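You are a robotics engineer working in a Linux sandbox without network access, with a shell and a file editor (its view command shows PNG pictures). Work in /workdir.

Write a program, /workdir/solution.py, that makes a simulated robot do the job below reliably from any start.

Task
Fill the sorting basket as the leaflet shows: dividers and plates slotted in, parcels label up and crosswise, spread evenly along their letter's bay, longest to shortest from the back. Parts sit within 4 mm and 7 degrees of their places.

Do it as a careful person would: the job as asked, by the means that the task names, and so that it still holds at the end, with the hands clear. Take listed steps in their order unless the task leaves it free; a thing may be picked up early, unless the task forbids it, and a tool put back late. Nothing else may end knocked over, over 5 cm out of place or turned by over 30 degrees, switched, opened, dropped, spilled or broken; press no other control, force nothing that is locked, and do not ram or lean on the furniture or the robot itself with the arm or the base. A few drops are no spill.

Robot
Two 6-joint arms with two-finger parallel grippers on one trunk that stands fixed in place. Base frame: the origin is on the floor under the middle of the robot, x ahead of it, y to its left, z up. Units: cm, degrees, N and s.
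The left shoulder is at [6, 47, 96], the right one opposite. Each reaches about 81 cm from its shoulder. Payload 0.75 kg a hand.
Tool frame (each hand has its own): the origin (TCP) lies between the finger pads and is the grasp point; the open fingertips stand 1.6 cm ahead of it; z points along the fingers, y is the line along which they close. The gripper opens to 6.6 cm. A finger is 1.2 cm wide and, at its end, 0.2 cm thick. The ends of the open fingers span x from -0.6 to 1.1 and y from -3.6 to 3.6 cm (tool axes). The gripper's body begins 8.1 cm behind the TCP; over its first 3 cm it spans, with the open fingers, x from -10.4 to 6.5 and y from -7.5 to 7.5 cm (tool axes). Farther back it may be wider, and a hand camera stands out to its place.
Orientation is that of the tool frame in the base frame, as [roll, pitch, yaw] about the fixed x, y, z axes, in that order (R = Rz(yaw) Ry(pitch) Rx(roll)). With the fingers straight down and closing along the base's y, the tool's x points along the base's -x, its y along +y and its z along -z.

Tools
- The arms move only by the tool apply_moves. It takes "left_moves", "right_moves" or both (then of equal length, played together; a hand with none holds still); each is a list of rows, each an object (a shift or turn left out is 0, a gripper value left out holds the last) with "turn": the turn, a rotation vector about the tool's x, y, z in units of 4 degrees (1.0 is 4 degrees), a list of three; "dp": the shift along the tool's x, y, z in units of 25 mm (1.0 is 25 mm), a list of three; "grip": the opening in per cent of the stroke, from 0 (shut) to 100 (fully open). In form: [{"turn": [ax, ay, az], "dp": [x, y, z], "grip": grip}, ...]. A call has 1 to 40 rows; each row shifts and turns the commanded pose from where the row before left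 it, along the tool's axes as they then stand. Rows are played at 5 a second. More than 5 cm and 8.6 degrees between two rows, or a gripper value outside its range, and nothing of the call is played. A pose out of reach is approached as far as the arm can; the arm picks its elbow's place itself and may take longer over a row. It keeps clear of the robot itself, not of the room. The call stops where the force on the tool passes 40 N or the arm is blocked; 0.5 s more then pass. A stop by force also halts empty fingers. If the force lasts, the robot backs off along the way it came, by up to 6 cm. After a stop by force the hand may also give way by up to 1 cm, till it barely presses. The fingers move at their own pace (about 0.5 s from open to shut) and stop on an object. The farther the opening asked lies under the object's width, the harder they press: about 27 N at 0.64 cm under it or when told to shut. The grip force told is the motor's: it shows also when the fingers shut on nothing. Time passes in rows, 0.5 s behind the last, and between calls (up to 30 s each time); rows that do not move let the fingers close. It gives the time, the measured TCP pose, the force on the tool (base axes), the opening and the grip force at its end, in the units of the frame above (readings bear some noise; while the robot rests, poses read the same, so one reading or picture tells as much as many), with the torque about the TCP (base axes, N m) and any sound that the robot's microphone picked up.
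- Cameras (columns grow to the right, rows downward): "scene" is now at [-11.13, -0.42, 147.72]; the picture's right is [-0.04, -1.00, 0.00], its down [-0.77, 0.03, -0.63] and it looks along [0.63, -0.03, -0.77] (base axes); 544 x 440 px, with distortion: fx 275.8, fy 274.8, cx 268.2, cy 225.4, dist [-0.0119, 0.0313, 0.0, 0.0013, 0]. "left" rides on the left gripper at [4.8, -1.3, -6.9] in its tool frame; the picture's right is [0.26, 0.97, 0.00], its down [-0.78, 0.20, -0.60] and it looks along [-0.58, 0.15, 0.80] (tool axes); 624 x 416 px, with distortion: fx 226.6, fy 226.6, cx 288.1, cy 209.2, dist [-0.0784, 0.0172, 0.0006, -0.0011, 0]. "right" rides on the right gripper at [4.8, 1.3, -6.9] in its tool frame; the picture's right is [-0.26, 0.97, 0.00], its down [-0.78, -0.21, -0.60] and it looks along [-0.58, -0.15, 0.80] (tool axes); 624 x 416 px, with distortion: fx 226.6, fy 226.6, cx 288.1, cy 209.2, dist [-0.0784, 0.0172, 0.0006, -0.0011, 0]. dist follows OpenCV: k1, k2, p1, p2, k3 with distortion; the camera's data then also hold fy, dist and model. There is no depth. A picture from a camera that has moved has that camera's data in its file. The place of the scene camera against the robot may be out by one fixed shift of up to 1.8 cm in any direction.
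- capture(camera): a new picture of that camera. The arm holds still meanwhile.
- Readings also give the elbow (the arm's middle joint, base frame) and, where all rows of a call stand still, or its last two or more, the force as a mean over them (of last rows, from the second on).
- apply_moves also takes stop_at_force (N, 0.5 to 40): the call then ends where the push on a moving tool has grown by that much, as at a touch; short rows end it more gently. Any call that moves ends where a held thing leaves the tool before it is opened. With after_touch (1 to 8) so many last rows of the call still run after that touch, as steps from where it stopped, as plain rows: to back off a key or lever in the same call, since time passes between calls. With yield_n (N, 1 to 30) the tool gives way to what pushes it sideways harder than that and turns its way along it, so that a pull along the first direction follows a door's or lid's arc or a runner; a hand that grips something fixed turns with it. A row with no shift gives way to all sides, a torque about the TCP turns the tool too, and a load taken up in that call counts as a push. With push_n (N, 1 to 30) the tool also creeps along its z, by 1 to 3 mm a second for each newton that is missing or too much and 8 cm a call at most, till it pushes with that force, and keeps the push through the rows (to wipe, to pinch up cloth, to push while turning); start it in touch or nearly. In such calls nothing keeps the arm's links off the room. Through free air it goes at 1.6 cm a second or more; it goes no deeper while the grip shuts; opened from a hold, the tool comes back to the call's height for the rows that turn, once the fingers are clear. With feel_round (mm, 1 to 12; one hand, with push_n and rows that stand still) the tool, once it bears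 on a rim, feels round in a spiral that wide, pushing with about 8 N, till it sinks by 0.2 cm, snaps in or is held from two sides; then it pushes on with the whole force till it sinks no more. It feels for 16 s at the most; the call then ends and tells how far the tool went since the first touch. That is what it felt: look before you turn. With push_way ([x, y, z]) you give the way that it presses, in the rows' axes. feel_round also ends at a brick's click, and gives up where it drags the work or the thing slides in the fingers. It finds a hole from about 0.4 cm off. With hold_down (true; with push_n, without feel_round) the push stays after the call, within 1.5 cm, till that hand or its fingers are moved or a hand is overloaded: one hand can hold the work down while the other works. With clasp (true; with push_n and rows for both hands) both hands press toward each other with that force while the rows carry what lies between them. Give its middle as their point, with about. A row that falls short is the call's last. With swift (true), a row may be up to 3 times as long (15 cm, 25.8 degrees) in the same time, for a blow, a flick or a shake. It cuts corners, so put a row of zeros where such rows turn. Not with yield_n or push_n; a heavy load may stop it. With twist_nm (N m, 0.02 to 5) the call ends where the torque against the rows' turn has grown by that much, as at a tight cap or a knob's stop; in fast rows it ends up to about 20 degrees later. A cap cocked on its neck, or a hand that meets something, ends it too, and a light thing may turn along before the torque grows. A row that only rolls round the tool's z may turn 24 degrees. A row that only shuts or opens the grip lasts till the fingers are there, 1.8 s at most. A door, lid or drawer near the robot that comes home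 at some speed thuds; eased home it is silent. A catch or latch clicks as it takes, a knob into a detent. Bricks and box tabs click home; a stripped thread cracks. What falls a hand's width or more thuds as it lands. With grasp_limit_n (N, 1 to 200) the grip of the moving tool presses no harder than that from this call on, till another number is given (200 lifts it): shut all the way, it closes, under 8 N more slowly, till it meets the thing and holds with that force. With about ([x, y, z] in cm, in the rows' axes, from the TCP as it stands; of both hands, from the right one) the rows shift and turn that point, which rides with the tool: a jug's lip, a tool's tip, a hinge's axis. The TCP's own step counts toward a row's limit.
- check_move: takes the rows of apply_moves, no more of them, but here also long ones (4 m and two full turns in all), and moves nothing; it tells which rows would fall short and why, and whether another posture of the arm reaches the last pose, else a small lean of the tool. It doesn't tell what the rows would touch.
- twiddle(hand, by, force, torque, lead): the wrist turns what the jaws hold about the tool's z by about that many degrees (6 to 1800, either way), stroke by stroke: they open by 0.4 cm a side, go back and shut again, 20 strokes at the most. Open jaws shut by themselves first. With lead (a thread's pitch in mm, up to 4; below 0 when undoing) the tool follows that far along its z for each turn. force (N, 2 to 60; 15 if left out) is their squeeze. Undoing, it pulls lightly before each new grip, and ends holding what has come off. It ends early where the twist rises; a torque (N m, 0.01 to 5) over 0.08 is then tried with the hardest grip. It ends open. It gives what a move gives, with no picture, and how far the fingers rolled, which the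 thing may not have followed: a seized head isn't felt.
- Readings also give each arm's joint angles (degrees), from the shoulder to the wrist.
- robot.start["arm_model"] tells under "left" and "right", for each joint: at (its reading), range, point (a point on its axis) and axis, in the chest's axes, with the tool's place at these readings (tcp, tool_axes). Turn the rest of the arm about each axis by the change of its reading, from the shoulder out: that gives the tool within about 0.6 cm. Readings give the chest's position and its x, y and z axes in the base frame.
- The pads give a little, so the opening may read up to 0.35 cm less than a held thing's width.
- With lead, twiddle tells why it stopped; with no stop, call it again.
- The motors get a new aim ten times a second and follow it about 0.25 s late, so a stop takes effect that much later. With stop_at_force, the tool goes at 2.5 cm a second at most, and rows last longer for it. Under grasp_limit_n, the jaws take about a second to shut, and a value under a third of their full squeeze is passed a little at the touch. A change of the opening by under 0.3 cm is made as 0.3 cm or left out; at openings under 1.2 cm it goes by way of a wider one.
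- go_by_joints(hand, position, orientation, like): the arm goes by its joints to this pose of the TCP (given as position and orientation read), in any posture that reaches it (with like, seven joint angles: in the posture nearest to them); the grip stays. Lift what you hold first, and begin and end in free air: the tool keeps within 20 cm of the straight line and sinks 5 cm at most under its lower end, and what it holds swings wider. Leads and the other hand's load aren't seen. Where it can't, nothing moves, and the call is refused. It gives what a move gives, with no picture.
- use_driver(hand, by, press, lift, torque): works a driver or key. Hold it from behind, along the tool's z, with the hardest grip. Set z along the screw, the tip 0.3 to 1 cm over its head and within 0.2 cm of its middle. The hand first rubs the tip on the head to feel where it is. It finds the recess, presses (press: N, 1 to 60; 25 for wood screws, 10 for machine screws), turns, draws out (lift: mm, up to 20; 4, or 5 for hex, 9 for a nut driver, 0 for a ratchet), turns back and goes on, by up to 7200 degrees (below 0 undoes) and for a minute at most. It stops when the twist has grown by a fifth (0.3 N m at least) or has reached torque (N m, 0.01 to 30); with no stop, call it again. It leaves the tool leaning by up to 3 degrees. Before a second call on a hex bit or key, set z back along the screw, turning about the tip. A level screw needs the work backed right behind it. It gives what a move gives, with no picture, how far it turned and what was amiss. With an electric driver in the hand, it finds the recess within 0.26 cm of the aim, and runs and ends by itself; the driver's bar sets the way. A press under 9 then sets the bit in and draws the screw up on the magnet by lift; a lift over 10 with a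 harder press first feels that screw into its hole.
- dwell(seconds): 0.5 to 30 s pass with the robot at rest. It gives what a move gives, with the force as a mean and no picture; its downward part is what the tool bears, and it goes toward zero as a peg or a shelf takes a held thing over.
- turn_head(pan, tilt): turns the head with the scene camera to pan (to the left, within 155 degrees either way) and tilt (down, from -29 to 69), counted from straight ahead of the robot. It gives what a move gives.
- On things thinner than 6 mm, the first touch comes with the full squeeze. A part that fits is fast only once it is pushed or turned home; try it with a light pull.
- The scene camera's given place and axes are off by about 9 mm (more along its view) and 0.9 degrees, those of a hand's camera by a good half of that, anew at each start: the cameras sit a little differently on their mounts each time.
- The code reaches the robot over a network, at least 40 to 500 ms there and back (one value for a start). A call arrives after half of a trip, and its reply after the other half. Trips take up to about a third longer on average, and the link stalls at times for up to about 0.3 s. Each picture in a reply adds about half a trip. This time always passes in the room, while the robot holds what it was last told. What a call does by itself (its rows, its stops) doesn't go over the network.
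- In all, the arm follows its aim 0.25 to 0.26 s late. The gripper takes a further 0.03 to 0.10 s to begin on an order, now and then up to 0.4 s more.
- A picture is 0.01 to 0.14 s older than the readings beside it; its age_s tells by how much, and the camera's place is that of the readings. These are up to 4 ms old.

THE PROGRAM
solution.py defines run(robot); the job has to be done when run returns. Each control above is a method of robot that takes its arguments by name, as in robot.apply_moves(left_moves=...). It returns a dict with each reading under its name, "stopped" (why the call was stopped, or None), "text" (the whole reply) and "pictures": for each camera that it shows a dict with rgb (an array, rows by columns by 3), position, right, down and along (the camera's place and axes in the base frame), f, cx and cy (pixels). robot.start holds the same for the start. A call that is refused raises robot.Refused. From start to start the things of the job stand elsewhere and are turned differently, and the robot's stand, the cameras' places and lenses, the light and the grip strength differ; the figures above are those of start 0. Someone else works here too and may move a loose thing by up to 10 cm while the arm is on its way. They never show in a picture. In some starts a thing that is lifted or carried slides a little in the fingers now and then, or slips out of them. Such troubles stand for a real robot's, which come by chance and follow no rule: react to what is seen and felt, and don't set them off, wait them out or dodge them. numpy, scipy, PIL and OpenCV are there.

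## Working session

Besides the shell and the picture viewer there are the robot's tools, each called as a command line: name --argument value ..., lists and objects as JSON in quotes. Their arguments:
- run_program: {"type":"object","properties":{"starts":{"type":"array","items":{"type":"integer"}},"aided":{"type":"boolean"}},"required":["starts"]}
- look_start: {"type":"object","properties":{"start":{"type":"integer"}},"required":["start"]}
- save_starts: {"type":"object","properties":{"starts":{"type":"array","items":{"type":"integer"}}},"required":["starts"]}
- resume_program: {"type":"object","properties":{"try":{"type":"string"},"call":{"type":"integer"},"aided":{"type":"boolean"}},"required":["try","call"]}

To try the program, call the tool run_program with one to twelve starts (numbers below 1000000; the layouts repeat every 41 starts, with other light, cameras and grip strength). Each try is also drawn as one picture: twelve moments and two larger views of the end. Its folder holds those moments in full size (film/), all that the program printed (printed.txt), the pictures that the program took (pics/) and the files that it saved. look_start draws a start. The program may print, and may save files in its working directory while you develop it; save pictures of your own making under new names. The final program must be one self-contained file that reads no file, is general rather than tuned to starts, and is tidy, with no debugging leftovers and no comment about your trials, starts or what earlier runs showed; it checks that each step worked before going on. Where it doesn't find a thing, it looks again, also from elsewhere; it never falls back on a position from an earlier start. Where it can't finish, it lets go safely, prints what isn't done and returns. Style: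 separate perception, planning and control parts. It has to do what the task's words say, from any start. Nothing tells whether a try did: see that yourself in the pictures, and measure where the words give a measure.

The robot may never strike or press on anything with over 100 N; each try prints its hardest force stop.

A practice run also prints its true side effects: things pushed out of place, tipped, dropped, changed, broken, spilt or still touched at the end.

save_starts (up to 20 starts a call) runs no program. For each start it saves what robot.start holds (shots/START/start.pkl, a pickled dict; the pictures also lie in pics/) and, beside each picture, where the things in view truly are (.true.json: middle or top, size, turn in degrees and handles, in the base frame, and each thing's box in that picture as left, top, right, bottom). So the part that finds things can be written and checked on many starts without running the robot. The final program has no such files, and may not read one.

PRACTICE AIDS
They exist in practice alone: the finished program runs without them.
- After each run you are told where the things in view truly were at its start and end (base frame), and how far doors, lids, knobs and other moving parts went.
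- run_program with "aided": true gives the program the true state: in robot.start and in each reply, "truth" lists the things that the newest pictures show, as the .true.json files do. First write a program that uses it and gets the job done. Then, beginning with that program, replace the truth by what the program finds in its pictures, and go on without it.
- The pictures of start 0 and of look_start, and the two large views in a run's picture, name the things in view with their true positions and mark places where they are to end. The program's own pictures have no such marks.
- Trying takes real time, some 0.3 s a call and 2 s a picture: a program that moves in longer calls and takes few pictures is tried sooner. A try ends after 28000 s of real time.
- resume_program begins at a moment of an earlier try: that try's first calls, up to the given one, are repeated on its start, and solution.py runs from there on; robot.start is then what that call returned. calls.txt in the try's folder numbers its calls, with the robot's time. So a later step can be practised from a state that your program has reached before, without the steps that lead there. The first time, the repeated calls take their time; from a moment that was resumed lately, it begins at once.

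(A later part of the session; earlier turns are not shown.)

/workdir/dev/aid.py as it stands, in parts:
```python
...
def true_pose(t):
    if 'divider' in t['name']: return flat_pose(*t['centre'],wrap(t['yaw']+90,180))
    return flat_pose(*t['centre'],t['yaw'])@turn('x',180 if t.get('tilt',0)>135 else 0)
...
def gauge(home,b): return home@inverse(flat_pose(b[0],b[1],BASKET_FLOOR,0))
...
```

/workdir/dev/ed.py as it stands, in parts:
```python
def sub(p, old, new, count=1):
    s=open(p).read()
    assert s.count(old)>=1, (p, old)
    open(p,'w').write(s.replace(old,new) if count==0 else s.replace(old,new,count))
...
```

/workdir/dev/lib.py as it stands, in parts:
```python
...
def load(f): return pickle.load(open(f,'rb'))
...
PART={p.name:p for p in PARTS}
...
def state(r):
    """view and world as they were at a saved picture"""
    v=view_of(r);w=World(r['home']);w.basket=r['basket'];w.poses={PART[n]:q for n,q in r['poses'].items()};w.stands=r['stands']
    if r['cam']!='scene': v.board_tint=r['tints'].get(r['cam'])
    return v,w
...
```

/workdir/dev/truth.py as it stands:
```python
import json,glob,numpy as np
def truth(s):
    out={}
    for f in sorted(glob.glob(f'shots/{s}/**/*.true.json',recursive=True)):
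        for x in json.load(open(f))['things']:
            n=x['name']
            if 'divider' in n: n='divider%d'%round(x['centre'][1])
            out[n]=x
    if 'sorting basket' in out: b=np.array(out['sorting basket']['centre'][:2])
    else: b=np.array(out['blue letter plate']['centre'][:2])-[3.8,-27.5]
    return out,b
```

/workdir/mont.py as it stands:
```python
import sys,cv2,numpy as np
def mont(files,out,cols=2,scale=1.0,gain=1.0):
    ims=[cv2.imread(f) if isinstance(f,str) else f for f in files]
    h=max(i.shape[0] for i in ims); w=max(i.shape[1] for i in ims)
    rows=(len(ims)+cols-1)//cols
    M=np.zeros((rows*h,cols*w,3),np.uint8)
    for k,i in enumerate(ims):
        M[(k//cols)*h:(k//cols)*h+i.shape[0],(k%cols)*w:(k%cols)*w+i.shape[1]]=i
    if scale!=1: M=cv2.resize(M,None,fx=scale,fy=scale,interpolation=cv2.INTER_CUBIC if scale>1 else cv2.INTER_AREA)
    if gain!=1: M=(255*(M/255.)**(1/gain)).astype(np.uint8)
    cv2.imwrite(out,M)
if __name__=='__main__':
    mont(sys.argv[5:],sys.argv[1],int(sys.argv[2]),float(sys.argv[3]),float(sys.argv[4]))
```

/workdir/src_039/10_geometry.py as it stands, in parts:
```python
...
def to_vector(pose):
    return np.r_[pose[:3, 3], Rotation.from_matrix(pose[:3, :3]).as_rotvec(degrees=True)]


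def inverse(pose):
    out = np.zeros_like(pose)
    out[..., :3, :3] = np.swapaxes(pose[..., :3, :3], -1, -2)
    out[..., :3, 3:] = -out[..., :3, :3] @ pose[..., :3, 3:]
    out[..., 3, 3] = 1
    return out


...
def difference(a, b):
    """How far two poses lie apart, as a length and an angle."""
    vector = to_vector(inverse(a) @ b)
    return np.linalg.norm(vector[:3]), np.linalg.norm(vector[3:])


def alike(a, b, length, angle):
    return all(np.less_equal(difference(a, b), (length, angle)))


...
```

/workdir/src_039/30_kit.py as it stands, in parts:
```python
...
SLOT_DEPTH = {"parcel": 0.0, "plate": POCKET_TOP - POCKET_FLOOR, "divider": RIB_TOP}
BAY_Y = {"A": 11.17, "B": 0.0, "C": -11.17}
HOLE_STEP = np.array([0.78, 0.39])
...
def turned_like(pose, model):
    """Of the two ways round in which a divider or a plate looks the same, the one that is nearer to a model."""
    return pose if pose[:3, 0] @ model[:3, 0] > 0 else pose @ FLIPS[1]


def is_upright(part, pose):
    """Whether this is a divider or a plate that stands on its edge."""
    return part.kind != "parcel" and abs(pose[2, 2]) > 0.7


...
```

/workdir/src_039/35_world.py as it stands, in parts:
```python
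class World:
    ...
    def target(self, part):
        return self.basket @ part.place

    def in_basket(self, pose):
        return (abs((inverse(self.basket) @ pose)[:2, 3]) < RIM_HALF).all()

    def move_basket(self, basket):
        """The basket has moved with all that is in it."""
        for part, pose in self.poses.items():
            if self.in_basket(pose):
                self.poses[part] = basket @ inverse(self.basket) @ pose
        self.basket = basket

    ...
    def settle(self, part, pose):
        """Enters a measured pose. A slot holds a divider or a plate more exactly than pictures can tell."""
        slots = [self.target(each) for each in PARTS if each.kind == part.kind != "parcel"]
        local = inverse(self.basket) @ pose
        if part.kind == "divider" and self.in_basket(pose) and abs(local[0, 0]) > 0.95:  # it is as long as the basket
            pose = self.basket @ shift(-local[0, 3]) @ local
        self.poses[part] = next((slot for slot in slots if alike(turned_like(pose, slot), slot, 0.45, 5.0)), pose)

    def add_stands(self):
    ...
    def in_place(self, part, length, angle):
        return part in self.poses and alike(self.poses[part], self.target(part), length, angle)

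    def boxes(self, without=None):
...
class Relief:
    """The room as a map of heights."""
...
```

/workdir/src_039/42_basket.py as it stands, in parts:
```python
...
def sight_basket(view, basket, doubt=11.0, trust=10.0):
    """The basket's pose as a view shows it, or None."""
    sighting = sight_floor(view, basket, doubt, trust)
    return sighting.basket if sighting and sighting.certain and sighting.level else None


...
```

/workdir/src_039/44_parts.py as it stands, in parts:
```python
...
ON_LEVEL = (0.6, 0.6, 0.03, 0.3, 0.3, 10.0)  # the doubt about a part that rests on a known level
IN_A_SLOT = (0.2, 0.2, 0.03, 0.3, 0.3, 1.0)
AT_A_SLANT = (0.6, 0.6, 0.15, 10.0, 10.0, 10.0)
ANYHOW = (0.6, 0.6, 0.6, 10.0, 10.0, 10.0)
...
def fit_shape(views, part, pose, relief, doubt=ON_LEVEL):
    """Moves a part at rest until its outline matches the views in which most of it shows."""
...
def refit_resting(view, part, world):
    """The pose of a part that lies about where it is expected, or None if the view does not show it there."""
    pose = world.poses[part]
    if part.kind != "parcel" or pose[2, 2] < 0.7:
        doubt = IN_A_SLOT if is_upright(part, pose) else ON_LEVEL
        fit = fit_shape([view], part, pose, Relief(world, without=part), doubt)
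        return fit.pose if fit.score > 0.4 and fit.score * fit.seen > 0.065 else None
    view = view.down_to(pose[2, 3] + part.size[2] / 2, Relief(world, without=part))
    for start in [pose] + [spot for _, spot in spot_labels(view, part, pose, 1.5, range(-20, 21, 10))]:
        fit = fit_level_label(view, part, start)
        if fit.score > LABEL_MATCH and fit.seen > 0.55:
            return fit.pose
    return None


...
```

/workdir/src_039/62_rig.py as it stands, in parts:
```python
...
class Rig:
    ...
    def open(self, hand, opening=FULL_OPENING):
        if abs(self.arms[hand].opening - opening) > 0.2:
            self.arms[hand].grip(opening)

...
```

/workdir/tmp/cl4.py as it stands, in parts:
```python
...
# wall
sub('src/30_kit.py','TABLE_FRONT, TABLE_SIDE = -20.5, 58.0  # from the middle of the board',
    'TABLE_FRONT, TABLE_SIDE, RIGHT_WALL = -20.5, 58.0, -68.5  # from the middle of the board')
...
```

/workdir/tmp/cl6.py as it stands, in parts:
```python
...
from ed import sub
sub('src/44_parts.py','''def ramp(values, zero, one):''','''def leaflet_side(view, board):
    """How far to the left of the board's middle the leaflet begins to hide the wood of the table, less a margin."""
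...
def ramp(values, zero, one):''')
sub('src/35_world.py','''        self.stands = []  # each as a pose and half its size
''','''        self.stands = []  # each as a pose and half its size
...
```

run_program --starts '[52,53,54,55,56,61]' --aided true

```text
start 52: the program ran to its end; ended at 1365 s after 682 calls; force stops 0; side effects: none; picture: runs/042_start52/film.png
truly, at the start (base frame, cm): basket divider middle [45.0, -40.0, 79.7], turned -90.0 degrees; basket divider middle [45.0, -45.2, 79.7], turned -90.0 degrees; blue letter plate middle [50.0, -31.5, 78.5], turned -90.0 degrees; green letter plate middle [59.0, -31.5, 78.5], turned -90.0 degrees; yellow letter plate middle [54.5, -31.5, 78.5], turned -90.0 degrees; thick parcel middle [50.9, 37.1, 77.8], turned 78.0 degrees; flat parcel middle [40.5, -32.0, 76.7], turned -98.0 degrees; roll parcel middle [33.3, 21.2, 77.0], turned -112.0 degrees; tiny parcel middle [54.7, 22.4, 76.7], turned -94.0 degrees; long parcel middle [31.5, 33.5, 77.3], turned -95.0 degrees; short parcel middle [49.7, 27.0, 77.1], turned -90.0 degrees; slim parcel middle [41.3, 32.6, 76.8], turned -61.0 degrees; wide parcel middle [31.5, -32.0, 77.1], turned -83.0 degrees; square parcel middle [40.3, 23.5, 77.4], turned -94.0 degrees; stubby parcel middle [58.2, 34.0, 77.2], turned -75.0 degrees; sorting basket middle [46.2, -4.0, 82.2], turned -90.0 degrees
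truly, at the end (base frame, cm): basket divider middle [46.0, 1.5, 80.1], turned -90.0 degrees; basket divider middle [46.1, -9.7, 80.1], turned -90.0 degrees; blue letter plate middle [61.3, 7.0, 89.8], turned -90.0 degrees; green letter plate middle [61.3, -4.1, 89.8], turned -90.0 degrees; yellow letter plate middle [61.3, -15.3, 89.8], turned -90.0 degrees; thick parcel middle [54.9, 7.0, 78.2], turned -91.0 degrees; flat parcel middle [47.9, 7.2, 77.1], turned -90.0 degrees; roll parcel middle [41.9, 6.9, 77.4], turned -91.0 degrees; tiny parcel middle [36.6, 7.2, 77.1], turned -92.0 degrees; long parcel middle [54.1, -4.1, 77.7], turned -91.0 degrees; short parcel middle [46.1, -4.0, 77.5], turned -90.0 degrees; slim parcel middle [38.3, -4.1, 77.2], turned -92.0 degrees; wide parcel middle [54.1, -15.2, 77.5], turned -90.0 degrees; square parcel middle [46.0, -15.3, 77.8], turned -90.0 degrees; stubby parcel middle [38.2, -15.2, 77.6], turned -90.0 degrees
truly, parts that move: right drawer of the table slides from 0 (shut) to 310 (open) mm: 0 at the start, 0 to 0 on the way, 0 at the end; left drawer of the table slides from 0 (shut) to 310 (open) mm: 0 at the start, 0 to 0 on the way, 0 at the end
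The basket is filled as the leaflet shows.

start 53: the program ran to its end; ended at 1121 s after 558 calls; force stops 0; side effects: none; picture: runs/042_start53/film.png
truly, at the start (base frame, cm): basket divider middle [40.0, -45.0, 79.7], turned -90.0 degrees; basket divider middle [40.0, -50.2, 79.7], turned -90.0 degrees; blue letter plate middle [45.0, -36.5, 78.5], turned -90.0 degrees; green letter plate middle [54.0, -36.5, 78.5], turned -90.0 degrees; yellow letter plate middle [49.5, -36.5, 78.5], turned -90.0 degrees; thick parcel middle [44.0, 28.5, 77.8], turned -84.0 degrees; flat parcel middle [35.5, -37.0, 76.7], turned -98.0 degrees; roll parcel middle [34.3, 24.7, 77.0], turned -177.0 degrees; tiny parcel middle [53.0, 17.0, 76.7], turned -100.0 degrees; long parcel middle [26.5, 28.5, 77.3], turned -95.0 degrees; short parcel middle [44.2, 17.8, 77.1], turned -86.0 degrees; slim parcel middle [35.0, 31.2, 76.8], turned 53.0 degrees; wide parcel middle [26.5, -37.0, 77.1], turned -83.0 degrees; square parcel middle [35.3, 18.5, 77.4], turned -94.0 degrees; stubby parcel middle [55.4, 25.9, 77.2], turned -164.0 degrees; sorting basket middle [41.2, -9.0, 82.2], turned -90.0 degrees
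truly, at the end (base frame, cm): basket divider middle [41.4, -3.4, 80.1], turned -90.0 degrees; basket divider middle [41.4, -14.6, 80.1], turned -90.0 degrees; blue letter plate middle [56.3, 2.2, 89.8], turned -91.0 degrees; green letter plate middle [56.3, -9.0, 89.8], turned -90.0 degrees; yellow letter plate middle [56.3, -20.2, 89.8], turned -90.0 degrees; thick parcel middle [49.8, 2.2, 78.2], turned -91.0 degrees; flat parcel middle [42.9, 2.1, 77.1], turned -90.0 degrees; roll parcel middle [36.9, 2.2, 77.4], turned -91.0 degrees; tiny parcel middle [31.6, 2.3, 77.1], turned -89.0 degrees; long parcel middle [49.0, -9.1, 77.7], turned -90.0 degrees; short parcel middle [41.2, -9.0, 77.5], turned -91.0 degrees; slim parcel middle [33.3, -8.9, 77.2], turned -89.0 degrees; wide parcel middle [49.3, -20.3, 77.5], turned -90.0 degrees; square parcel middle [41.0, -20.1, 77.8], turned -90.0 degrees; stubby parcel middle [33.1, -20.1, 77.6], turned -90.0 degrees
The basket is filled as the leaflet shows.

start 54: the program ran to its end; ended at 1738 s after 802 calls; force stops 0; side effects: none; picture: runs/042_start54/film.png
truly, at the start (base frame, cm): basket divider middle [45.0, -30.0, 79.7], turned -90.0 degrees; basket divider middle [45.0, -35.2, 79.7], turned -90.0 degrees; blue letter plate middle [50.0, -21.5, 78.5], turned -90.0 degrees; green letter plate middle [59.0, -21.5, 78.5], turned -90.0 degrees; yellow letter plate middle [54.5, -21.5, 78.5], turned -90.0 degrees; thick parcel middle [47.5, 47.7, 77.8], turned -98.0 degrees; flat parcel middle [40.5, -22.0, 76.7], turned -98.0 degrees; roll parcel middle [31.5, 32.5, 77.0], turned -78.0 degrees; tiny parcel middle [57.0, 36.1, 76.7], turned 2.0 degrees; long parcel middle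 [31.5, 43.5, 77.3], turned -95.0 degrees; short parcel middle [49.2, 32.8, 77.1], turned -86.0 degrees; slim parcel middle [38.7, 43.2, 76.8], turned 89.0 degrees; wide parcel middle [31.5, -22.0, 77.1], turned -83.0 degrees; square parcel middle [40.3, 33.5, 77.4], turned -94.0 degrees; stubby parcel middle [58.6, 45.2, 77.2], turned -145.0 degrees; sorting basket middle [46.2, 6.0, 82.2], turned -90.0 degrees
truly, at the end (base frame, cm): basket divider middle [46.3, 11.5, 80.1], turned -90.0 degrees; basket divider middle [46.0, 0.3, 80.1], turned -90.0 degrees; blue letter plate middle [61.2, 17.2, 89.8], turned -90.0 degrees; green letter plate middle [61.2, 5.9, 89.8], turned -90.0 degrees; yellow letter plate middle [61.3, -5.3, 89.8], turned -90.0 degrees; thick parcel middle [54.9, 17.2, 78.2], turned -91.0 degrees; flat parcel middle [47.7, 17.0, 77.1], turned -90.0 degrees; roll parcel middle [41.7, 16.9, 77.4], turned -90.0 degrees; tiny parcel middle [36.5, 17.0, 77.1], turned -92.0 degrees; long parcel middle [54.1, 5.8, 77.7], turned -90.0 degrees; short parcel middle [46.1, 6.0, 77.5], turned -90.0 degrees; slim parcel middle [38.2, 5.9, 77.2], turned -90.0 degrees; wide parcel middle [54.1, -5.2, 77.5], turned -89.0 degrees; square parcel middle [46.1, -5.3, 77.8], turned -89.0 degrees; stubby parcel middle [38.0, -5.5, 77.6], turned -90.0 degrees
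truly, parts that move: right drawer of the table slides from 0 (shut) to 310 (open) mm: 0 at the start, 0 to 0 on the way, 0 at the end; left drawer of the table slides from 0 (shut) to 310 (open) mm: 0 at the start, 0 to 0 on the way, 0 at the end
The basket is filled as the leaflet shows.

start 55: the program ran to its end; ended at 1528 s after 801 calls; force stops 0; side effects: none; picture: runs/042_start55/film.png
truly, at the start (base frame, cm): basket divider middle [50.0, -35.0, 79.7], turned -90.0 degrees; basket divider middle [50.0, -40.2, 79.7], turned -90.0 degrees; blue letter plate middle [55.0, -26.5, 78.5], turned -90.0 degrees; green letter plate middle [64.0, -26.5, 78.5], turned -90.0 degrees; yellow letter plate middle [59.5, -26.5, 78.5], turned -90.0 degrees; thick parcel middle [54.0, 38.5, 77.8], turned -84.0 degrees; flat parcel middle [45.5, -27.0, 76.7], turned -98.0 degrees; roll parcel middle [36.5, 27.5, 77.0], turned -78.0 degrees; tiny parcel middle [63.0, 27.0, 76.7], turned -100.0 degrees; long parcel middle [36.5, 38.5, 77.3], turned -95.0 degrees; short parcel middle [54.2, 27.8, 77.1], turned -86.0 degrees; slim parcel middle [45.2, 39.5, 76.8], turned -104.0 degrees; wide parcel middle [36.5, -27.0, 77.1], turned -83.0 degrees; square parcel middle [45.3, 28.5, 77.4], turned -94.0 degrees; stubby parcel middle [65.6, 35.5, 77.2], turned 95.0 degrees; sorting basket middle [51.2, 1.0, 82.2], turned -90.0 degrees
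truly, at the end (base frame, cm): basket divider middle [51.2, 7.1, 80.1], turned -87.0 degrees; basket divider middle [51.2, -4.5, 80.1], turned -89.0 degrees; blue letter plate middle [66.3, 12.4, 89.8], turned -89.0 degrees; green letter plate middle [66.4, 1.2, 89.8], turned -89.0 degrees; yellow letter plate middle [66.5, -10.0, 89.8], turned -89.0 degrees; thick parcel middle [59.8, 12.4, 78.2], turned -88.0 degrees; flat parcel middle [52.7, 12.3, 77.1], turned -90.0 degrees; roll parcel middle [46.9, 12.2, 77.4], turned -89.0 degrees; tiny parcel middle [41.6, 12.0, 77.1], turned -90.0 degrees; long parcel middle [59.2, 1.4, 77.7], turned -90.0 degrees; short parcel middle [51.3, 0.9, 77.5], turned -91.0 degrees; slim parcel middle [43.2, 1.0, 77.2], turned -89.0 degrees; wide parcel middle [59.3, -10.1, 77.5], turned -88.0 degrees; square parcel middle [51.4, -10.2, 77.8], turned -89.0 degrees; stubby parcel middle [43.3, -10.1, 77.6], turned -88.0 degrees
truly, parts that move: right drawer of the table slides from 0 (shut) to 310 (open) mm: 0 at the start, 0 to 0 on the way, 0 at the end; left drawer of the table slides from 0 (shut) to 310 (open) mm: 0 at the start, 0 to 0 on the way, 0 at the end
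The basket is filled as the leaflet shows.

start 56: the program ran to its end; ended at 1274 s after 637 calls; force stops 0; side effects: none; picture: runs/042_start56/film.png
truly, at the start (base frame, cm): basket divider middle [50.0, -50.0, 79.7], turned -90.0 degrees; basket divider middle [50.0, -55.2, 79.7], turned -90.0 degrees; blue letter plate middle [55.0, -41.5, 78.5], turned -90.0 degrees; green letter plate middle [64.0, -41.5, 78.5], turned -90.0 degrees; yellow letter plate middle [59.5, -41.5, 78.5], turned -90.0 degrees; thick parcel middle [54.0, 23.5, 77.8], turned -84.0 degrees; flat parcel middle [45.5, -42.0, 76.7], turned -98.0 degrees; roll parcel middle [36.5, 12.5, 77.0], turned -78.0 degrees; tiny parcel middle [63.0, 12.0, 76.7], turned -100.0 degrees; long parcel middle [36.5, 23.5, 77.3], turned -95.0 degrees; short parcel middle [54.2, 12.8, 77.1], turned -86.0 degrees; slim parcel middle [44.7, 21.5, 76.8], turned -81.0 degrees; wide parcel middle [36.5, -42.0, 77.1], turned -83.0 degrees; square parcel middle [45.3, 13.5, 77.4], turned -94.0 degrees; stubby parcel middle [63.2, 24.0, 77.2], turned -75.0 degrees; right drawer of the table middle [49.8, -44.0, 65.5], slid to 0.0 (shut 0.0, open 31.0)
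truly, at the end (base frame, cm): basket divider middle [51.3, -8.5, 80.1], turned -90.0 degrees; basket divider middle [51.0, -19.6, 80.1], turned -90.0 degrees; blue letter plate middle [66.2, -2.8, 89.9], turned -90.0 degrees; green letter plate middle [66.3, -14.0, 89.9], turned -90.0 degrees; yellow letter plate middle [66.3, -25.2, 89.8], turned -90.0 degrees; thick parcel middle [59.8, -2.7, 78.2], turned -90.0 degrees; flat parcel middle [52.9, -2.9, 77.1], turned -91.0 degrees; roll parcel middle [46.8, -2.8, 77.4], turned -89.0 degrees; tiny parcel middle [41.6, -2.8, 77.1], turned -92.0 degrees; long parcel middle [59.1, -14.0, 77.7], turned -89.0 degrees; short parcel middle [51.1, -14.0, 77.5], turned -90.0 degrees; slim parcel middle [43.3, -13.9, 77.2], turned -89.0 degrees; wide parcel middle [59.2, -25.2, 77.5], turned -89.0 degrees; square parcel middle [51.1, -25.2, 77.8], turned -88.0 degrees; stubby parcel middle [43.0, -25.1, 77.6], turned -92.0 degrees
truly, parts that move: right drawer of the table slides from 0 (shut) to 310 (open) mm: 0 at the start, 0 to 0 on the way, 0 at the end; left drawer of the table slides from 0 (shut) to 310 (open) mm: 0 at the start, 0 to 0 on the way, 0 at the end
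The basket is filled as the leaflet shows.

start 61: the program ran to its end; ended at 1467 s after 758 calls; force stops 0; side effects: none; picture: runs/042_start61/film.png
truly, at the start (base frame, cm): basket divider middle [40.0, -50.0, 79.7], turned -90.0 degrees; basket divider middle [40.0, -55.2, 79.7], turned -90.0 degrees; blue letter plate middle [45.0, -41.5, 78.5], turned -90.0 degrees; green letter plate middle [54.0, -41.5, 78.5], turned -90.0 degrees; yellow letter plate middle [49.5, -41.5, 78.5], turned -90.0 degrees; thick parcel middle [44.0, 23.5, 77.8], turned -84.0 degrees; flat parcel middle [35.5, -42.0, 76.7], turned -98.0 degrees; roll parcel middle [26.5, 12.5, 77.0], turned -78.0 degrees; tiny parcel middle [53.0, 12.0, 76.7], turned -100.0 degrees; long parcel middle [26.5, 23.5, 77.3], turned -95.0 degrees; short parcel middle [44.2, 12.8, 77.1], turned -86.0 degrees; slim parcel middle [35.5, 19.8, 76.8], turned 3.0 degrees; wide parcel middle [26.5, -42.0, 77.1], turned -83.0 degrees; square parcel middle [35.3, 13.5, 77.4], turned -94.0 degrees; stubby parcel middle [54.8, 23.4, 77.2], turned -165.0 degrees; sorting basket middle [41.2, -14.0, 82.2], turned -90.0 degrees
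truly, at the end (base frame, cm): basket divider middle [41.0, -8.4, 80.1], turned -90.0 degrees; basket divider middle [41.3, -19.6, 80.1], turned -90.0 degrees; blue letter plate middle [56.3, -2.9, 89.8], turned -91.0 degrees; green letter plate middle [56.3, -14.1, 89.9], turned -91.0 degrees; yellow letter plate middle [56.2, -25.3, 89.9], turned -90.0 degrees; thick parcel middle [49.8, -3.0, 78.2], turned -90.0 degrees; flat parcel middle [42.8, -2.7, 77.1], turned -91.0 degrees; roll parcel middle [37.0, -2.7, 77.4], turned -90.0 degrees; tiny parcel middle [31.6, -2.7, 77.1], turned -92.0 degrees; long parcel middle [49.1, -14.1, 77.7], turned -90.0 degrees; short parcel middle [41.1, -14.0, 77.5], turned -91.0 degrees; slim parcel middle [33.3, -14.1, 77.2], turned -90.0 degrees; wide parcel middle [49.0, -25.2, 77.5], turned -90.0 degrees; square parcel middle [40.9, -25.2, 77.8], turned -90.0 degrees; stubby parcel middle [33.0, -25.1, 77.6], turned -90.0 degrees; sorting basket middle [41.2, -14.0, 82.2], turned -90.0 degrees
The basket is filled as the leaflet shows.
```

```bash
cd /workdir && grep -n -E 'divider|sinks|seated|SEATED|peck|slide|both|RELOC' runs/042_start55/log.txt | cut -c1-200 | awk 'NR<32 || /divider|slide|both/' | head -70
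```

```text
3:slide to [-11.27  -2.1 ] t=137 real 224 call 59 v26
6:    both [-0.05 -0.18 -0.43] at [-7.56 -2.27 -1.08] lead [[-1.0, 0.1, -0.6], [-0.6, -0.0, 0.0]] [1.4, 1.4]
7:    both [0.04 0.03 0.01] at [-10.01  -2.17  -0.33] lead [[-1.2, 0.3, -0.5], [-0.6, 0.0, 0.0]] [1.44, 1.4]
8:    both [ 0.   -0.03 -0.05] at [-10.99  -1.98  -0.07] lead [[-1.1, 0.3, -0.5], [-0.5, -0.0, 0.0]] [1.44, 1.4]
9:  RELOCATE t=202 real 277 call 87 v34
10:left divider t=279 real 327 call 108 v42
17:    sinks 1 False [0.08 0.29 0.85] F [-0.7  1.  14.9] w 0.31
18:  peck failed [-0.02  0.2   1.87  0.43 -0.04  0.08]
20:    sinks 1 True [-0.12 -0.01  0.02] F [0.7 0.6 2.7] w 0.31
21:    sinks 1 True [0.25 0.08 0.49] F [0.6 0.2 5.3] w 0.31
22:  seated [ 0.1   0.12  0.02  0.02 -0.3   1.09] right
23:  v46 RESULT left divider +0 [0. 0. 0. 0.] truth-est [ 0.11  0.39 -0.  ] yaw 2 tilt 0 (est tilt 0)
24:right divider t=333 real 382 call 144 v47
31:    sinks 1 True [ 0.07  0.04 -0.05] F [-0.7  0.4  0.6] w 0.31
32:    sinks 1 True [-0.01 -0.03  0.25] F [0.3 0.3 9.1] w 0.31
33:  seated [-0.07  0.01  0.07 -0.21  0.11 -0.06] right
34:  v50 RESULT right divider +0 [0. 0. 0. 0.] truth-est [ 0.02 -0.09 -0.  ] yaw -0 tilt 0 (est tilt 0)
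45:    sinks 1 True [0.09 0.03 0.26] F [ 0.  -0.5  1.2] w 0.27
46:    sinks 4 True [ 0.17  0.4  -0.14] F [-5.6  4.2  1.6] w 0.27
47:    sinks 1 True [0.14 0.4  0.06] F [-0.5  2.   5.1] w 0.27
48:  seated [-0.43  0.24 -0.22  0.08 -0.32  0.48] right
57:    sinks 1 True [-0.06  0.   -0.12] F [ 0.1 -0.1  1.3] w 0.27
58:    sinks 4 True [-0.05  0.04 -0.11] F [-5.2 -2.1  0.1] w 0.27
59:    sinks 1 True [0.02 0.   0.21] F [-1.  -1.3  4.5] w 0.27
60:  seated [-0.04  0.03  0.23 -0.12  0.19  0.15] left
73:    sinks 1 False [0.06 0.02 0.46] F [ 0.8 -0.1  1. ] w 0.27
74:  peck failed [-0.13  0.   -1.66 -0.15 -2.65 -0.1 ]
76:    sinks 1 True [0.04 0.05 0.07] F [1.9 0.4 0.9] w 0.27
77:    sinks 1 True [0.1  0.21 0.36] F [-9.1  6.7  3.6] w 0.27
78:  seated [-0.14  0.1   0.12 -0.03 -0.03  0.19] right
227:  RELOCATE t=1340 real 1480 call 696 v158
228:  v161 RESULT left divider +2 [0. 0. 0. 0.] truth-est [  0.04 -11.07  -0.  ] yaw 0 tilt 0 (est tilt 0)
229:  v161 RESULT right divider +0 [ 0. -0.  0.  0.] truth-est [-0.02  0.07 -0.  ] yaw 0 tilt 0 (est tilt 0)
253:  v174 RESULT left divider +2 [0. 0. 0. 0.] truth-est [  0.05 -11.06  -0.  ] yaw 0 tilt 0 (est tilt 0)
254:  v174 RESULT right divider +0 [0. 0. 0. 0.] truth-est [-0.02  0.08 -0.  ] yaw 0 tilt 0 (est tilt 0)
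268:slide to [0. 0.] t=1435 real 1564 call 741 v180
271:    both [-0.1  -0.13 -0.33] at [-4.04 -0.51 -1.31] lead [[0.8, 0.3, -0.6], [1.0, -0.1, -0.8]] [1.44, 1.44]
272:    both [0.02 0.01 0.11] at [-1.18  0.03 -0.4 ] lead [[0.6, 0.3, -0.7], [1.1, -0.4, -0.9]] [1.44, 1.44]
273:    both [-0.03 -0.01 -0.04] at [-0.59  0.19  0.26] lead [[0.9, 0.2, -0.7], [1.2, -0.5, -0.9]] [1.44, 1.44]
274:    both [0.02 0.01 0.01] at [-0.01  0.11  0.57] lead [[0.9, 0.2, -0.7], [0.9, -0.5, -0.9]] [1.44, 1.44]
275:    both [ 0.01 -0.   -0.12] at [0.03 0.1  0.45] lead [[1.0, 0.3, -0.7], [0.8, -0.4, -0.9]] [1.44, 1.44]
276:    both [ 0.    0.   -0.05] at [0.07 0.1  0.39] lead [[1.0, 0.3, -0.7], [0.6, -0.4, -0.9]] [1.44, 1.44]
280:  v197 RESULT left divider +0 [0. 0. 0. 0.] truth-est [  0.12 -11.14  -0.  ] yaw 0 tilt 0 (est tilt 0)
281:  v197 RESULT right divider +0 [-0.  0.  0.  0.] truth-est [-0.1  0.  -0. ] yaw 0 tilt 0 (est tilt 0)
```

```bash
cd /workdir && cat > tmp/fin.py <<'E'
"""true errors of the parts against the true basket and against its home, from the last saved truths of runs"""
import glob,pickle,sys,numpy as np
np.set_printoptions(precision=2,suppress=True,linewidth=200)
P={'thick':(8.68,11.17),'flat':(1.68,11.17),'roll':(-4.3,11.17),'tiny':(-9.48,11.17),'long':(7.9,0),'short':(-.03,0),'slim':(-7.9,0),'wide':(7.98,-11.17),'square':(-.12,-11.17),'stubby':(-8.03,-11.17),'blue':(15.1,11.17),'green':(15.1,0),'yellow':(15.1,-11.17)}
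for d in sorted(sum([glob.glob('runs/%s*_start*'%a) for a in sys.argv[1:]],[])):
    fs=sorted(glob.glob(d+'/v*.pkl'));T=pickle.load(open(fs[-1],'rb'))['truth']
    home=next(t for f in fs for t in pickle.load(open(f,'rb'))['truth'] if t['name']=='sorting basket')['centre'][:2]
    rows=[(t['name'].split()[0],np.array(t['centre'][:2]),t['yaw']) for t in T if t['name'].split()[0] in P or 'divider' in t['name']]
    pl=lambda n,c:np.array(P.get(n,(0,5.57*np.sign(c[1]-home[1]))))
    fix=[(pl(n,c),c) for n,c,y in rows if n in('blue','green','yellow')]
    b=next((t for f in fs[::-1][:8] for t in pickle.load(open(f,'rb'))['truth'] if t['name']=='sorting basket'),None)
    a=np.arctan2(fix[-1][1][0]-fix[0][1][0],abs(fix[-1][1][1]-fix[0][1][1])) if len(fix)==3 else 0
    o=np.array(b['centre'][:2]) if b else np.array(home)
    R=np.array([[np.cos(a),-np.sin(a)],[np.sin(a),np.cos(a)]])
    rel=sorted([(round(np.linalg.norm(c-o-R@pl(n,c)),2),n,y) for n,c,y in rows])[::-1];ab=sorted([(round(np.linalg.norm(c-home-pl(n,c)),2),n) for n,c,y in rows])[::-1]
    print(d[5:],len(rows),'basket',o-home if b else None,b and b['yaw'],'%.1f'%np.degrees(a),'rel',[(float(x),n,y) for x,n,y in rel[:2]],'abs',[(float(x),n) for x,n in ab[:2]])
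E
python3 tmp/fin.py 032 037 040 042
```

```text
032_start60 15 basket [0.  0.1] -90.0 0.3 rel [(0.28, 'basket', -90.0), (0.26, 'long', -89.0)] abs [(0.31, 'basket'), (0.26, 'tiny')]
032_start64 15 basket [0.1 0. ] -90.0 0.3 rel [(0.2, 'long', -90.0), (0.19, 'slim', -91.0)] abs [(0.2, 'yellow'), (0.2, 'slim')]
032_start65 15 basket [0. 0.] -90.0 0.3 rel [(0.21, 'slim', -90.0), (0.18, 'tiny', -90.0)] abs [(0.22, 'tiny'), (0.22, 'slim')]
032_start66 15 basket [0.1 0. ] -90.0 0.0 rel [(0.21, 'thick', -91.0), (0.2, 'slim', -89.0)] abs [(0.28, 'thick'), (0.26, 'roll')]
032_start69 15 basket [ 0.1 -0.1] -90.0 0.0 rel [(0.2, 'basket', -90.0), (0.17, 'stubby', -91.0)] abs [(0.22, 'long'), (0.2, 'roll')]
032_start80 15 basket [ 0.1 -0.1] -90.0 0.0 rel [(0.3, 'basket', -90.0), (0.26, 'tiny', -90.0)] abs [(0.28, 'flat'), (0.26, 'square')]
037_start71 15 basket [-0.1 -0.1] -90.0 -0.3 rel [(0.21, 'thick', -88.0), (0.2, 'roll', -91.0)] abs [(0.3, 'yellow'), (0.3, 'thick')]
037_start73 15 basket [0. 0.] -90.0 0.3 rel [(0.33, 'long', -88.0), (0.32, 'thick', -88.0)] abs [(0.38, 'thick'), (0.36, 'long')]
037_start74 15 basket [ 0.1 -0.1] -90.0 -0.5 rel [(0.35, 'wide', -90.0), (0.31, 'thick', -89.0)] abs [(0.32, 'wide'), (0.32, 'long')]
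037_start76 15 basket [-0.1 -0.1] -90.0 -0.5 rel [(0.43, 'square', -89.0), (0.32, 'wide', -91.0)] abs [(0.28, 'thick'), (0.24, 'yellow')]
037_start77 15 basket [ 0.2 -0.1] -90.0 0.0 rel [(0.23, 'thick', -87.0), (0.21, 'short', -90.0)] abs [(0.32, 'wide'), (0.3, 'long')]
037_start78 15 basket [ 0.2 -0.2] -91.0 -0.5 rel [(0.29, 'roll', -91.0), (0.24, 'slim', -91.0)] abs [(0.62, 'roll'), (0.45, 'green')]
040_start42 15 basket [ 0.  -0.1] -90.0 -0.5 rel [(0.25, 'basket', -90.0), (0.23, 'flat', -90.0)] abs [(0.25, 'yellow'), (0.24, 'basket')]
040_start43 15 basket [0.1 0. ] -90.0 0.3 rel [(0.23, 'basket', -90.0), (0.2, 'slim', -90.0)] abs [(0.3, 'basket'), (0.3, 'basket')]
040_start44 15 basket [0. 0.] -90.0 0.3 rel [(0.24, 'stubby', -92.0), (0.17, 'short', -90.0)] abs [(0.21, 'stubby'), (0.17, 'short')]
040_start46 15 basket [-0.1  0. ] -90.0 0.0 rel [(0.33, 'stubby', -88.0), (0.3, 'basket', -90.0)] abs [(0.26, 'stubby'), (0.24, 'thick')]
040_start49 15 basket [0. 0.] -90.0 -0.3 rel [(0.22, 'stubby', -91.0), (0.2, 'short', -90.0)] abs [(0.28, 'stubby'), (0.25, 'yellow')]
040_start50 15 basket [ 0.  -0.1] -90.0 -0.5 rel [(0.21, 'thick', -90.0), (0.17, 'blue', -90.0)] abs [(0.23, 'wide'), (0.19, 'tiny')]
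042_start52 15 basket [ 0.  -0.1] -90.0 0.0 rel [(0.2, 'basket', -90.0), (0.18, 'tiny', -92.0)] abs [(0.27, 'roll'), (0.21, 'basket')]
042_start53 15 basket [0. 0.] -90.0 0.0 rel [(0.2, 'basket', -90.0), (0.2, 'basket', -90.0)] abs [(0.2, 'basket'), (0.2, 'basket')]
042_start54 15 basket [-0.1 -0.1] -90.0 0.3 rel [(0.23, 'stubby', -90.0), (0.23, 'basket', -90.0)] abs [(0.37, 'stubby'), (0.34, 'roll')]
042_start55 15 basket [0.1 0.1] -89.0 0.5 rel [(0.43, 'basket', -87.0), (0.23, 'long', -90.0)] abs [(0.53, 'basket'), (0.41, 'long')]
042_start56 15 basket [0. 0.] -90.0 0.3 rel [(0.24, 'stubby', -92.0), (0.23, 'basket', -90.0)] abs [(0.2, 'basket'), (0.18, 'stubby')]
042_start61 15 basket [0. 0.] -90.0 -0.3 rel [(0.23, 'basket', -90.0), (0.19, 'tiny', -92.0)] abs [(0.2, 'basket'), (0.19, 'thick')]
```

```bash
cd /workdir && sed -n 10,24p runs/042_start55/log.txt | cut -c1-170; cat > tmp/de.py <<'E'
from lib import *
from multiprocessing import Pool
def job(d):
    out=[]
    for f in sorted(glob.glob(d+'/v*.pkl')):
        r=load(f)
        if not (r['tag'].startswith('result') and 'divider' in r['tag']) or r['cam']=='scene': continue
        p=PART[r['tag'][7:]];v,w=state(r)
        if p not in w.poses or not w.in_basket(w.poses[p]): continue
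        b=sight_basket(v,w.basket)
        if b is not None: w.move_basket(b)
        w.poses[p]=w.target(p)
        fit=fit_shape([v],p,w.poses[p],Relief(w,without=p),IN_A_SLOT)
        e=to_vector(inverse(w.target(p))@fit.pose)
        out.append((d[-11:],int(f[-7:-4]),p.name[0],b is not None,round(fit.score,2),round(fit.seen,2),e[0],e[1],e[5],len(w.poses),sum(w.in_basket(q) for q in w.poses.values())))
    return out
if __name__=='__main__':
    D=sorted(sum([glob.glob('/workdir/runs/%s*_start*'%a) for a in sys.argv[1:]],[]))
    with Pool(6) as P: R=sum(P.map(job,D),[])
    pickle.dump(R,open('/workdir/tmp/de.pkl','wb'))
    for r in R:
        ends=r[7]+np.array([12,-12])*np.radians(r[8])
        if abs(ends).max()>.27 or r[4]<.4 or '042_start55' in r[0]: print(*r[:6],'%.2f %.2f %.1f'%r[6:9],ends,r[10])
    print(len(R))
E
nproc; time PYTHONPATH=dev:$PYTHONPATH python3 tmp/de.py 032 037 040 042
```

```text
left divider t=279 real 327 call 108 v42
 pick right axis y pad [-4.   0.   1.9] lean 20 tip 0 at [ 50.23 -34.62  79.7 ]
  v42 confirm moved 0.14 0 truth-est [ 0.17 -0.01  0.  ] yaw 0 tilt 0 (est tilt 0)
 put right axis y pad [-4.08  0.    1.77] lean 20 tip 0 at [40.2   4.88 80.1 ]
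  v43 grip unseen truth-est [0.04 0.23 0.01] yaw 0 tilt 0 (est tilt 0)
  tilt 0
  v44 grip unseen truth-est [0.06 0.18 0.06] yaw -0 tilt 0 (est tilt 0)
    sinks 1 False [0.08 0.29 0.85] F [-0.7  1.  14.9] w 0.31
  peck failed [-0.02  0.2   1.87  0.43 -0.04  0.08]
  v45 grip unseen truth-est [-0.03  0.19  0.01] yaw 1 tilt 1 (est tilt 1)
    sinks 1 True [-0.12 -0.01  0.02] F [0.7 0.6 2.7] w 0.31
    sinks 1 True [0.25 0.08 0.49] F [0.6 0.2 5.3] w 0.31
  seated [ 0.1   0.12  0.02  0.02 -0.3   1.09] right
  v46 RESULT left divider +0 [0. 0. 0. 0.] truth-est [ 0.11  0.39 -0.  ] yaw 2 tilt 0 (est tilt 0)
right divider t=333 real 382 call 144 v47
2
042_start55 160 l True 0.48 0.11 0.00 0.14 -0.3 [0.07 0.21] 15
042_start55 161 l True 0.7 0.23 -0.00 0.21 0.3 [0.28 0.14] 15
042_start55 173 l True 0.46 0.12 0.00 0.14 -0.3 [0.07 0.2 ] 15
042_start55 174 l True 0.86 0.36 -0.00 0.31 0.8 [0.47 0.15] 15
16
real	0m6.240s
user	0m2.941s
sys	0m2.249s
```

```bash
cd /workdir && cat > tmp/de.py <<'E'
from lib import *
import re
from multiprocessing import Pool
def cases(d):
    for l in open(d+'/log.txt'):
        m=re.match(r'  v(\d+) RESULT (\w+ divider) \+(\d)',l)
        if m:
            for n in range(int(m[1])-max(int(m[3]),0),int(m[1])+1):
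                r=load(d+'/v%03d.pkl'%n);p=PART[m[2]]
                if r['cam']=='scene': continue
                v,w=state(r)
                if p in w.poses and not w.in_basket(w.poses[p]): continue
                b=sight_basket(v,w.basket)
                if b is not None: w.move_basket(b)
                w.poses[p]=w.target(p)
                yield n,p,v,w,b is not None
def job(d):
    out=[]
    for n,p,v,w,b in cases(d):
        es=[]
        for doubt in (IN_A_SLOT,(0.2,0.5,0.03,0.3,0.3,3.0)):
            fit=fit_shape([v],p,w.poses[p],Relief(w,without=p),doubt)
            e=to_vector(inverse(w.target(p))@fit.pose);es.append((fit.score,fit.seen,*(e[1]+np.array([12,-12])*np.radians(e[5]))))
        out.append((d[-11:],n,p.name[0],b,sum(w.in_basket(q) for q in w.poses.values()),np.array(es)))
    return out
if __name__=='__main__':
    D=sorted(sum([glob.glob('/workdir/runs/%s*_start*'%a) for a in sys.argv[1:]],[]))
    with Pool(2) as P: R=sum(P.map(job,D),[])
    pickle.dump(R,open('/workdir/tmp/de.pkl','wb'))
    for r in R:
        ok=r[5][0,0]>.4 and r[5][0,0]*r[5][0,1]>.065
        if (ok and abs(r[5][:,2:]).max()>.3) or '042_start55' in r[0] and r[2]=='l': print(*r[:5],*r[5],ok)
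    print(len(R))
E
time PYTHONPATH=dev:$PYTHONPATH python3 tmp/de.py 032 037 040 042
```

```text
042_start55 46 l True 1 [0.71 0.45 0.43 0.21] [0.99 0.45 0.74 0.11] True
042_start55 159 l True 15 [0.3  0.01 0.01 0.04] [0.56 0.1  0.1  0.36] False
042_start55 160 l True 15 [0.48 0.11 0.07 0.21] [0.75 0.2  0.74 0.22] False
042_start55 161 l True 15 [0.7  0.23 0.28 0.14] [0.97 0.23 0.69 0.05] True
042_start55 172 l True 15 [0.79 0.08 0.03 0.17] [0.81 0.14 0.38 0.23] False
042_start55 173 l True 15 [0.46 0.12 0.07 0.2 ] [0.7  0.22 0.72 0.19] False
042_start55 174 l True 15 [0.86 0.36 0.47 0.15] [0.99 0.35 0.69 0.05] True
042_start55 197 l True 15 [0.67 0.1  0.04 0.19] [0.79 0.13 0.3  0.25] True
234
real	0m21.661s
user	0m37.099s
sys	0m3.164s
```

```bash
cd /workdir && cat > tmp/de2.py <<'E'
from lib import *
import re
from multiprocessing import Pool
def cases(d):
    for l in open(d+'/log.txt'):
        m=re.match(r'  v(\d+) RESULT (\w+ divider|plate \w) \+(\d)',l)
        if m:
            n=int(m[1]);r=load(d+'/v%03d.pkl'%n);p=PART[m[2]]
            if r['cam']=='scene': continue
            v,w=state(r)
            if p in w.poses and not w.in_basket(w.poses[p]): continue
            b=sight_basket(v,w.basket)
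            if b is not None: w.move_basket(b)
            w.poses[p]=w.target(p)
            yield n,p,v,w,b is not None
def job(d):
    out=[]
    for n,p,v,w,b in cases(d):
        es=[]
        for doubt in (IN_A_SLOT,(0.2,0.5,0.03,0.3,0.3,3.0),(0.35,0.5,0.3,0.3,0.3,3.0)):
            fit=fit_shape([v],p,w.poses[p],Relief(w,without=p),doubt)
            es.append((fit.score,fit.seen,*difference(fit.pose,w.target(p))))
        out.append((d[-11:],n,p.kind,b,np.array(es)))
    return out
if __name__=='__main__':
    D=sorted(sum([glob.glob('/workdir/runs/%s*_start*'%a) for a in sys.argv[1:]],[]))
    with Pool(2) as P: R=sum(P.map(job,D),[])
    for kind in ('divider','plate'):
        A=np.array([r[4] for r in R if r[2]==kind and not(kind=='divider' and '042_start55' in r[0])]);print(kind,len(A))
        for k in range(3): print(' len',np.percentile(A[:,k,2],[50,90,97,99,100]),'ang',np.percentile(A[:,k,3],[50,90,97,99,100]),'score',np.percentile(A[:,k,0],[0,3,10,50]),'s*s',np.percentile(A[:,k,0]*A[:,k,1],[0,3,10,50]))
    for r in R:
        if '042_start55' in r[0] and r[2]=='divider': print(r[1],*r[4])
E
time PYTHONPATH=dev:$PYTHONPATH python3 tmp/de2.py 030 032 037 039 040 041 042
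```

```text
divider 266
 len [0.05 0.08 0.11 0.13 0.14] ang [0.09 0.19 0.23 0.27 0.46] score [0.59 0.73 0.84 0.98] s*s [0.07 0.1  0.12 0.17]
 len [0.05 0.1  0.12 0.15 0.16] ang [0.11 0.3  0.37 0.39 0.62] score [0.59 0.73 0.84 0.98] s*s [0.07 0.1  0.12 0.17]
 len [0.05 0.09 0.12 0.14 0.15] ang [0.11 0.3  0.36 0.39 0.46] score [0.59 0.73 0.84 0.98] s*s [0.07 0.1  0.12 0.17]
plate 383
 len [0.06 0.13 0.21 0.26 0.29] ang [0.06 0.18 0.33 0.4  0.5 ] score [0.   0.77 0.84 0.94] s*s [0.   0.17 0.68 0.93]
 len [0.08 0.18 0.25 0.3  0.34] ang [0.28 0.89 1.4  1.7  1.83] score [0.   0.79 0.87 0.95] s*s [0.   0.17 0.7  0.94]
 len [0.09 0.17 0.23 0.28 0.36] ang [0.27 0.86 1.41 1.75 1.89] score [0.   0.82 0.88 0.95] s*s [0.   0.18 0.7  0.95]
46 [0.71 0.45 0.32 0.52] [0.99 0.45 0.43 1.51] [0.99 0.45 0.43 1.51]
50 [0.99 0.51 0.05 0.06] [0.99 0.51 0.05 0.08] [0.99 0.51 0.05 0.08]
161 [0.7  0.23 0.21 0.33] [0.97 0.23 0.37 1.54] [0.97 0.23 0.34 1.55]
161 [0.96 0.08 0.02 0.  ] [0.97 0.08 0.05 0.08] [0.97 0.08 0.04 0.1 ]
174 [0.86 0.36 0.31 0.76] [0.99 0.35 0.37 1.53] [0.99 0.35 0.36 1.53]
174 [0.93 0.16 0.02 0.03] [0.93 0.16 0.02 0.03] [0.93 0.16 0.02 0.03]
197 [0.67 0.1  0.11 0.36] [0.79 0.13 0.27 0.13] [0.79 0.13 0.27 0.17]
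197 [0.98 0.15 0.01 0.  ] [0.99 0.15 0.03 0.1 ] [0.99 0.15 0.03 0.1 ]
real	1m22.646s
user	2m16.369s
sys	0m13.619s
```

```bash
cd /workdir && python3 - <<'E'
import sys;sys.path.insert(0,'dev')
from ed import *
p='src/44_parts.py'
sub(p,'''IN_A_SLOT = (0.2, 0.2, 0.03, 0.3, 0.3, 1.0)
''','''ON_EDGE = {"plate": (0.2, 0.2, 0.03, 0.3, 0.3, 1.0), "divider": (0.2, 0.5, 0.03, 0.3, 0.3, 3.0)}
''')
sub(p,'doubt = IN_A_SLOT if is_upright(part, pose) else ON_LEVEL','doubt = ON_EDGE[part.kind] if is_upright(part, pose) else ON_LEVEL')
p='src/30_kit.py'
sub(p,'''BAY_Y = {''','''SLOT_TURN = {"parcel": 180.0, "plate": 5.0, "divider": 1.0}  # a part that is turned farther has an end out of its slot
BAY_Y = {''')
p='src/35_world.py'
sub(p,'''        self.poses[part] = next((slot for slot in slots if alike(turned_like(pose, slot), slot, 0.45, 5.0)), pose)
''','''        holding = (slot for slot in slots if alike(turned_like(pose, slot), slot, 0.45, SLOT_TURN[part.kind]))
        self.poses[part] = next(holding, pose)
''')
sub(p,'''        return part in self.poses and alike(self.poses[part], self.target(part), length, angle)
''','''        angle = min(angle, SLOT_TURN[part.kind])
        return part in self.poses and alike(self.poses[part], self.target(part), length, angle)
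''')
E
grep -n IN_A_SLOT src/*.py; grep -n -E '.{121,}' src/*.py
cat > tmp/de3.py <<'E'
from lib import *
import re
A=[]
for d in sorted(sum([glob.glob('/workdir/runs/%s*_start*'%a) for a in sys.argv[1:]],[])):
    for l,cur in zip(*(lambda L:(L,[None]*len(L)))(open(d+'/log.txt').readlines())):
        m=re.match(r'  v(\d+) confirm',l)
        if not m: continue
        r=load(d+'/v%03d.pkl'%int(m[1]))
        if 'divider' not in r['tag']: continue
        p=PART[r['tag'][8:]];v,w=state(r)
        b=next((t for t in load(d+'/v000.pkl')['truth']+load(d+'/v001.pkl')['truth'] if t['name']=='sorting basket'),None)
        if b is None: continue
        G=gauge(r['home'],b['centre'][:2]);t=min((G@true_pose(t) for t in r['truth'] if 'divider' in t['name']),key=lambda q:difference(q,w.poses[p])[0])
        row=[]
        for doubt in ((0.2,0.2,0.03,0.3,0.3,1.0),ON_EDGE['divider']):
            f=fit_shape([v],p,w.poses[p],Relief(w,without=p),doubt);e=to_vector(inverse(turned_like(t,f.pose))@f.pose);row.append(abs(e[[0,1,5]]))
        A.append(row)
A=np.array(A);print(len(A));print(np.percentile(A,[50,90,100],axis=0))
E
PYTHONPATH=dev:$PYTHONPATH python3 tmp/de3.py 037 039 040 041 042
```

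```text
66
[[[0.06 0.08 0.08]
  [0.06 0.09 0.09]]

 [[0.18 0.12 0.21]
  [0.18 0.14 0.26]]

 [[0.35 0.18 0.78]
  [0.35 0.18 0.9 ]]]
```

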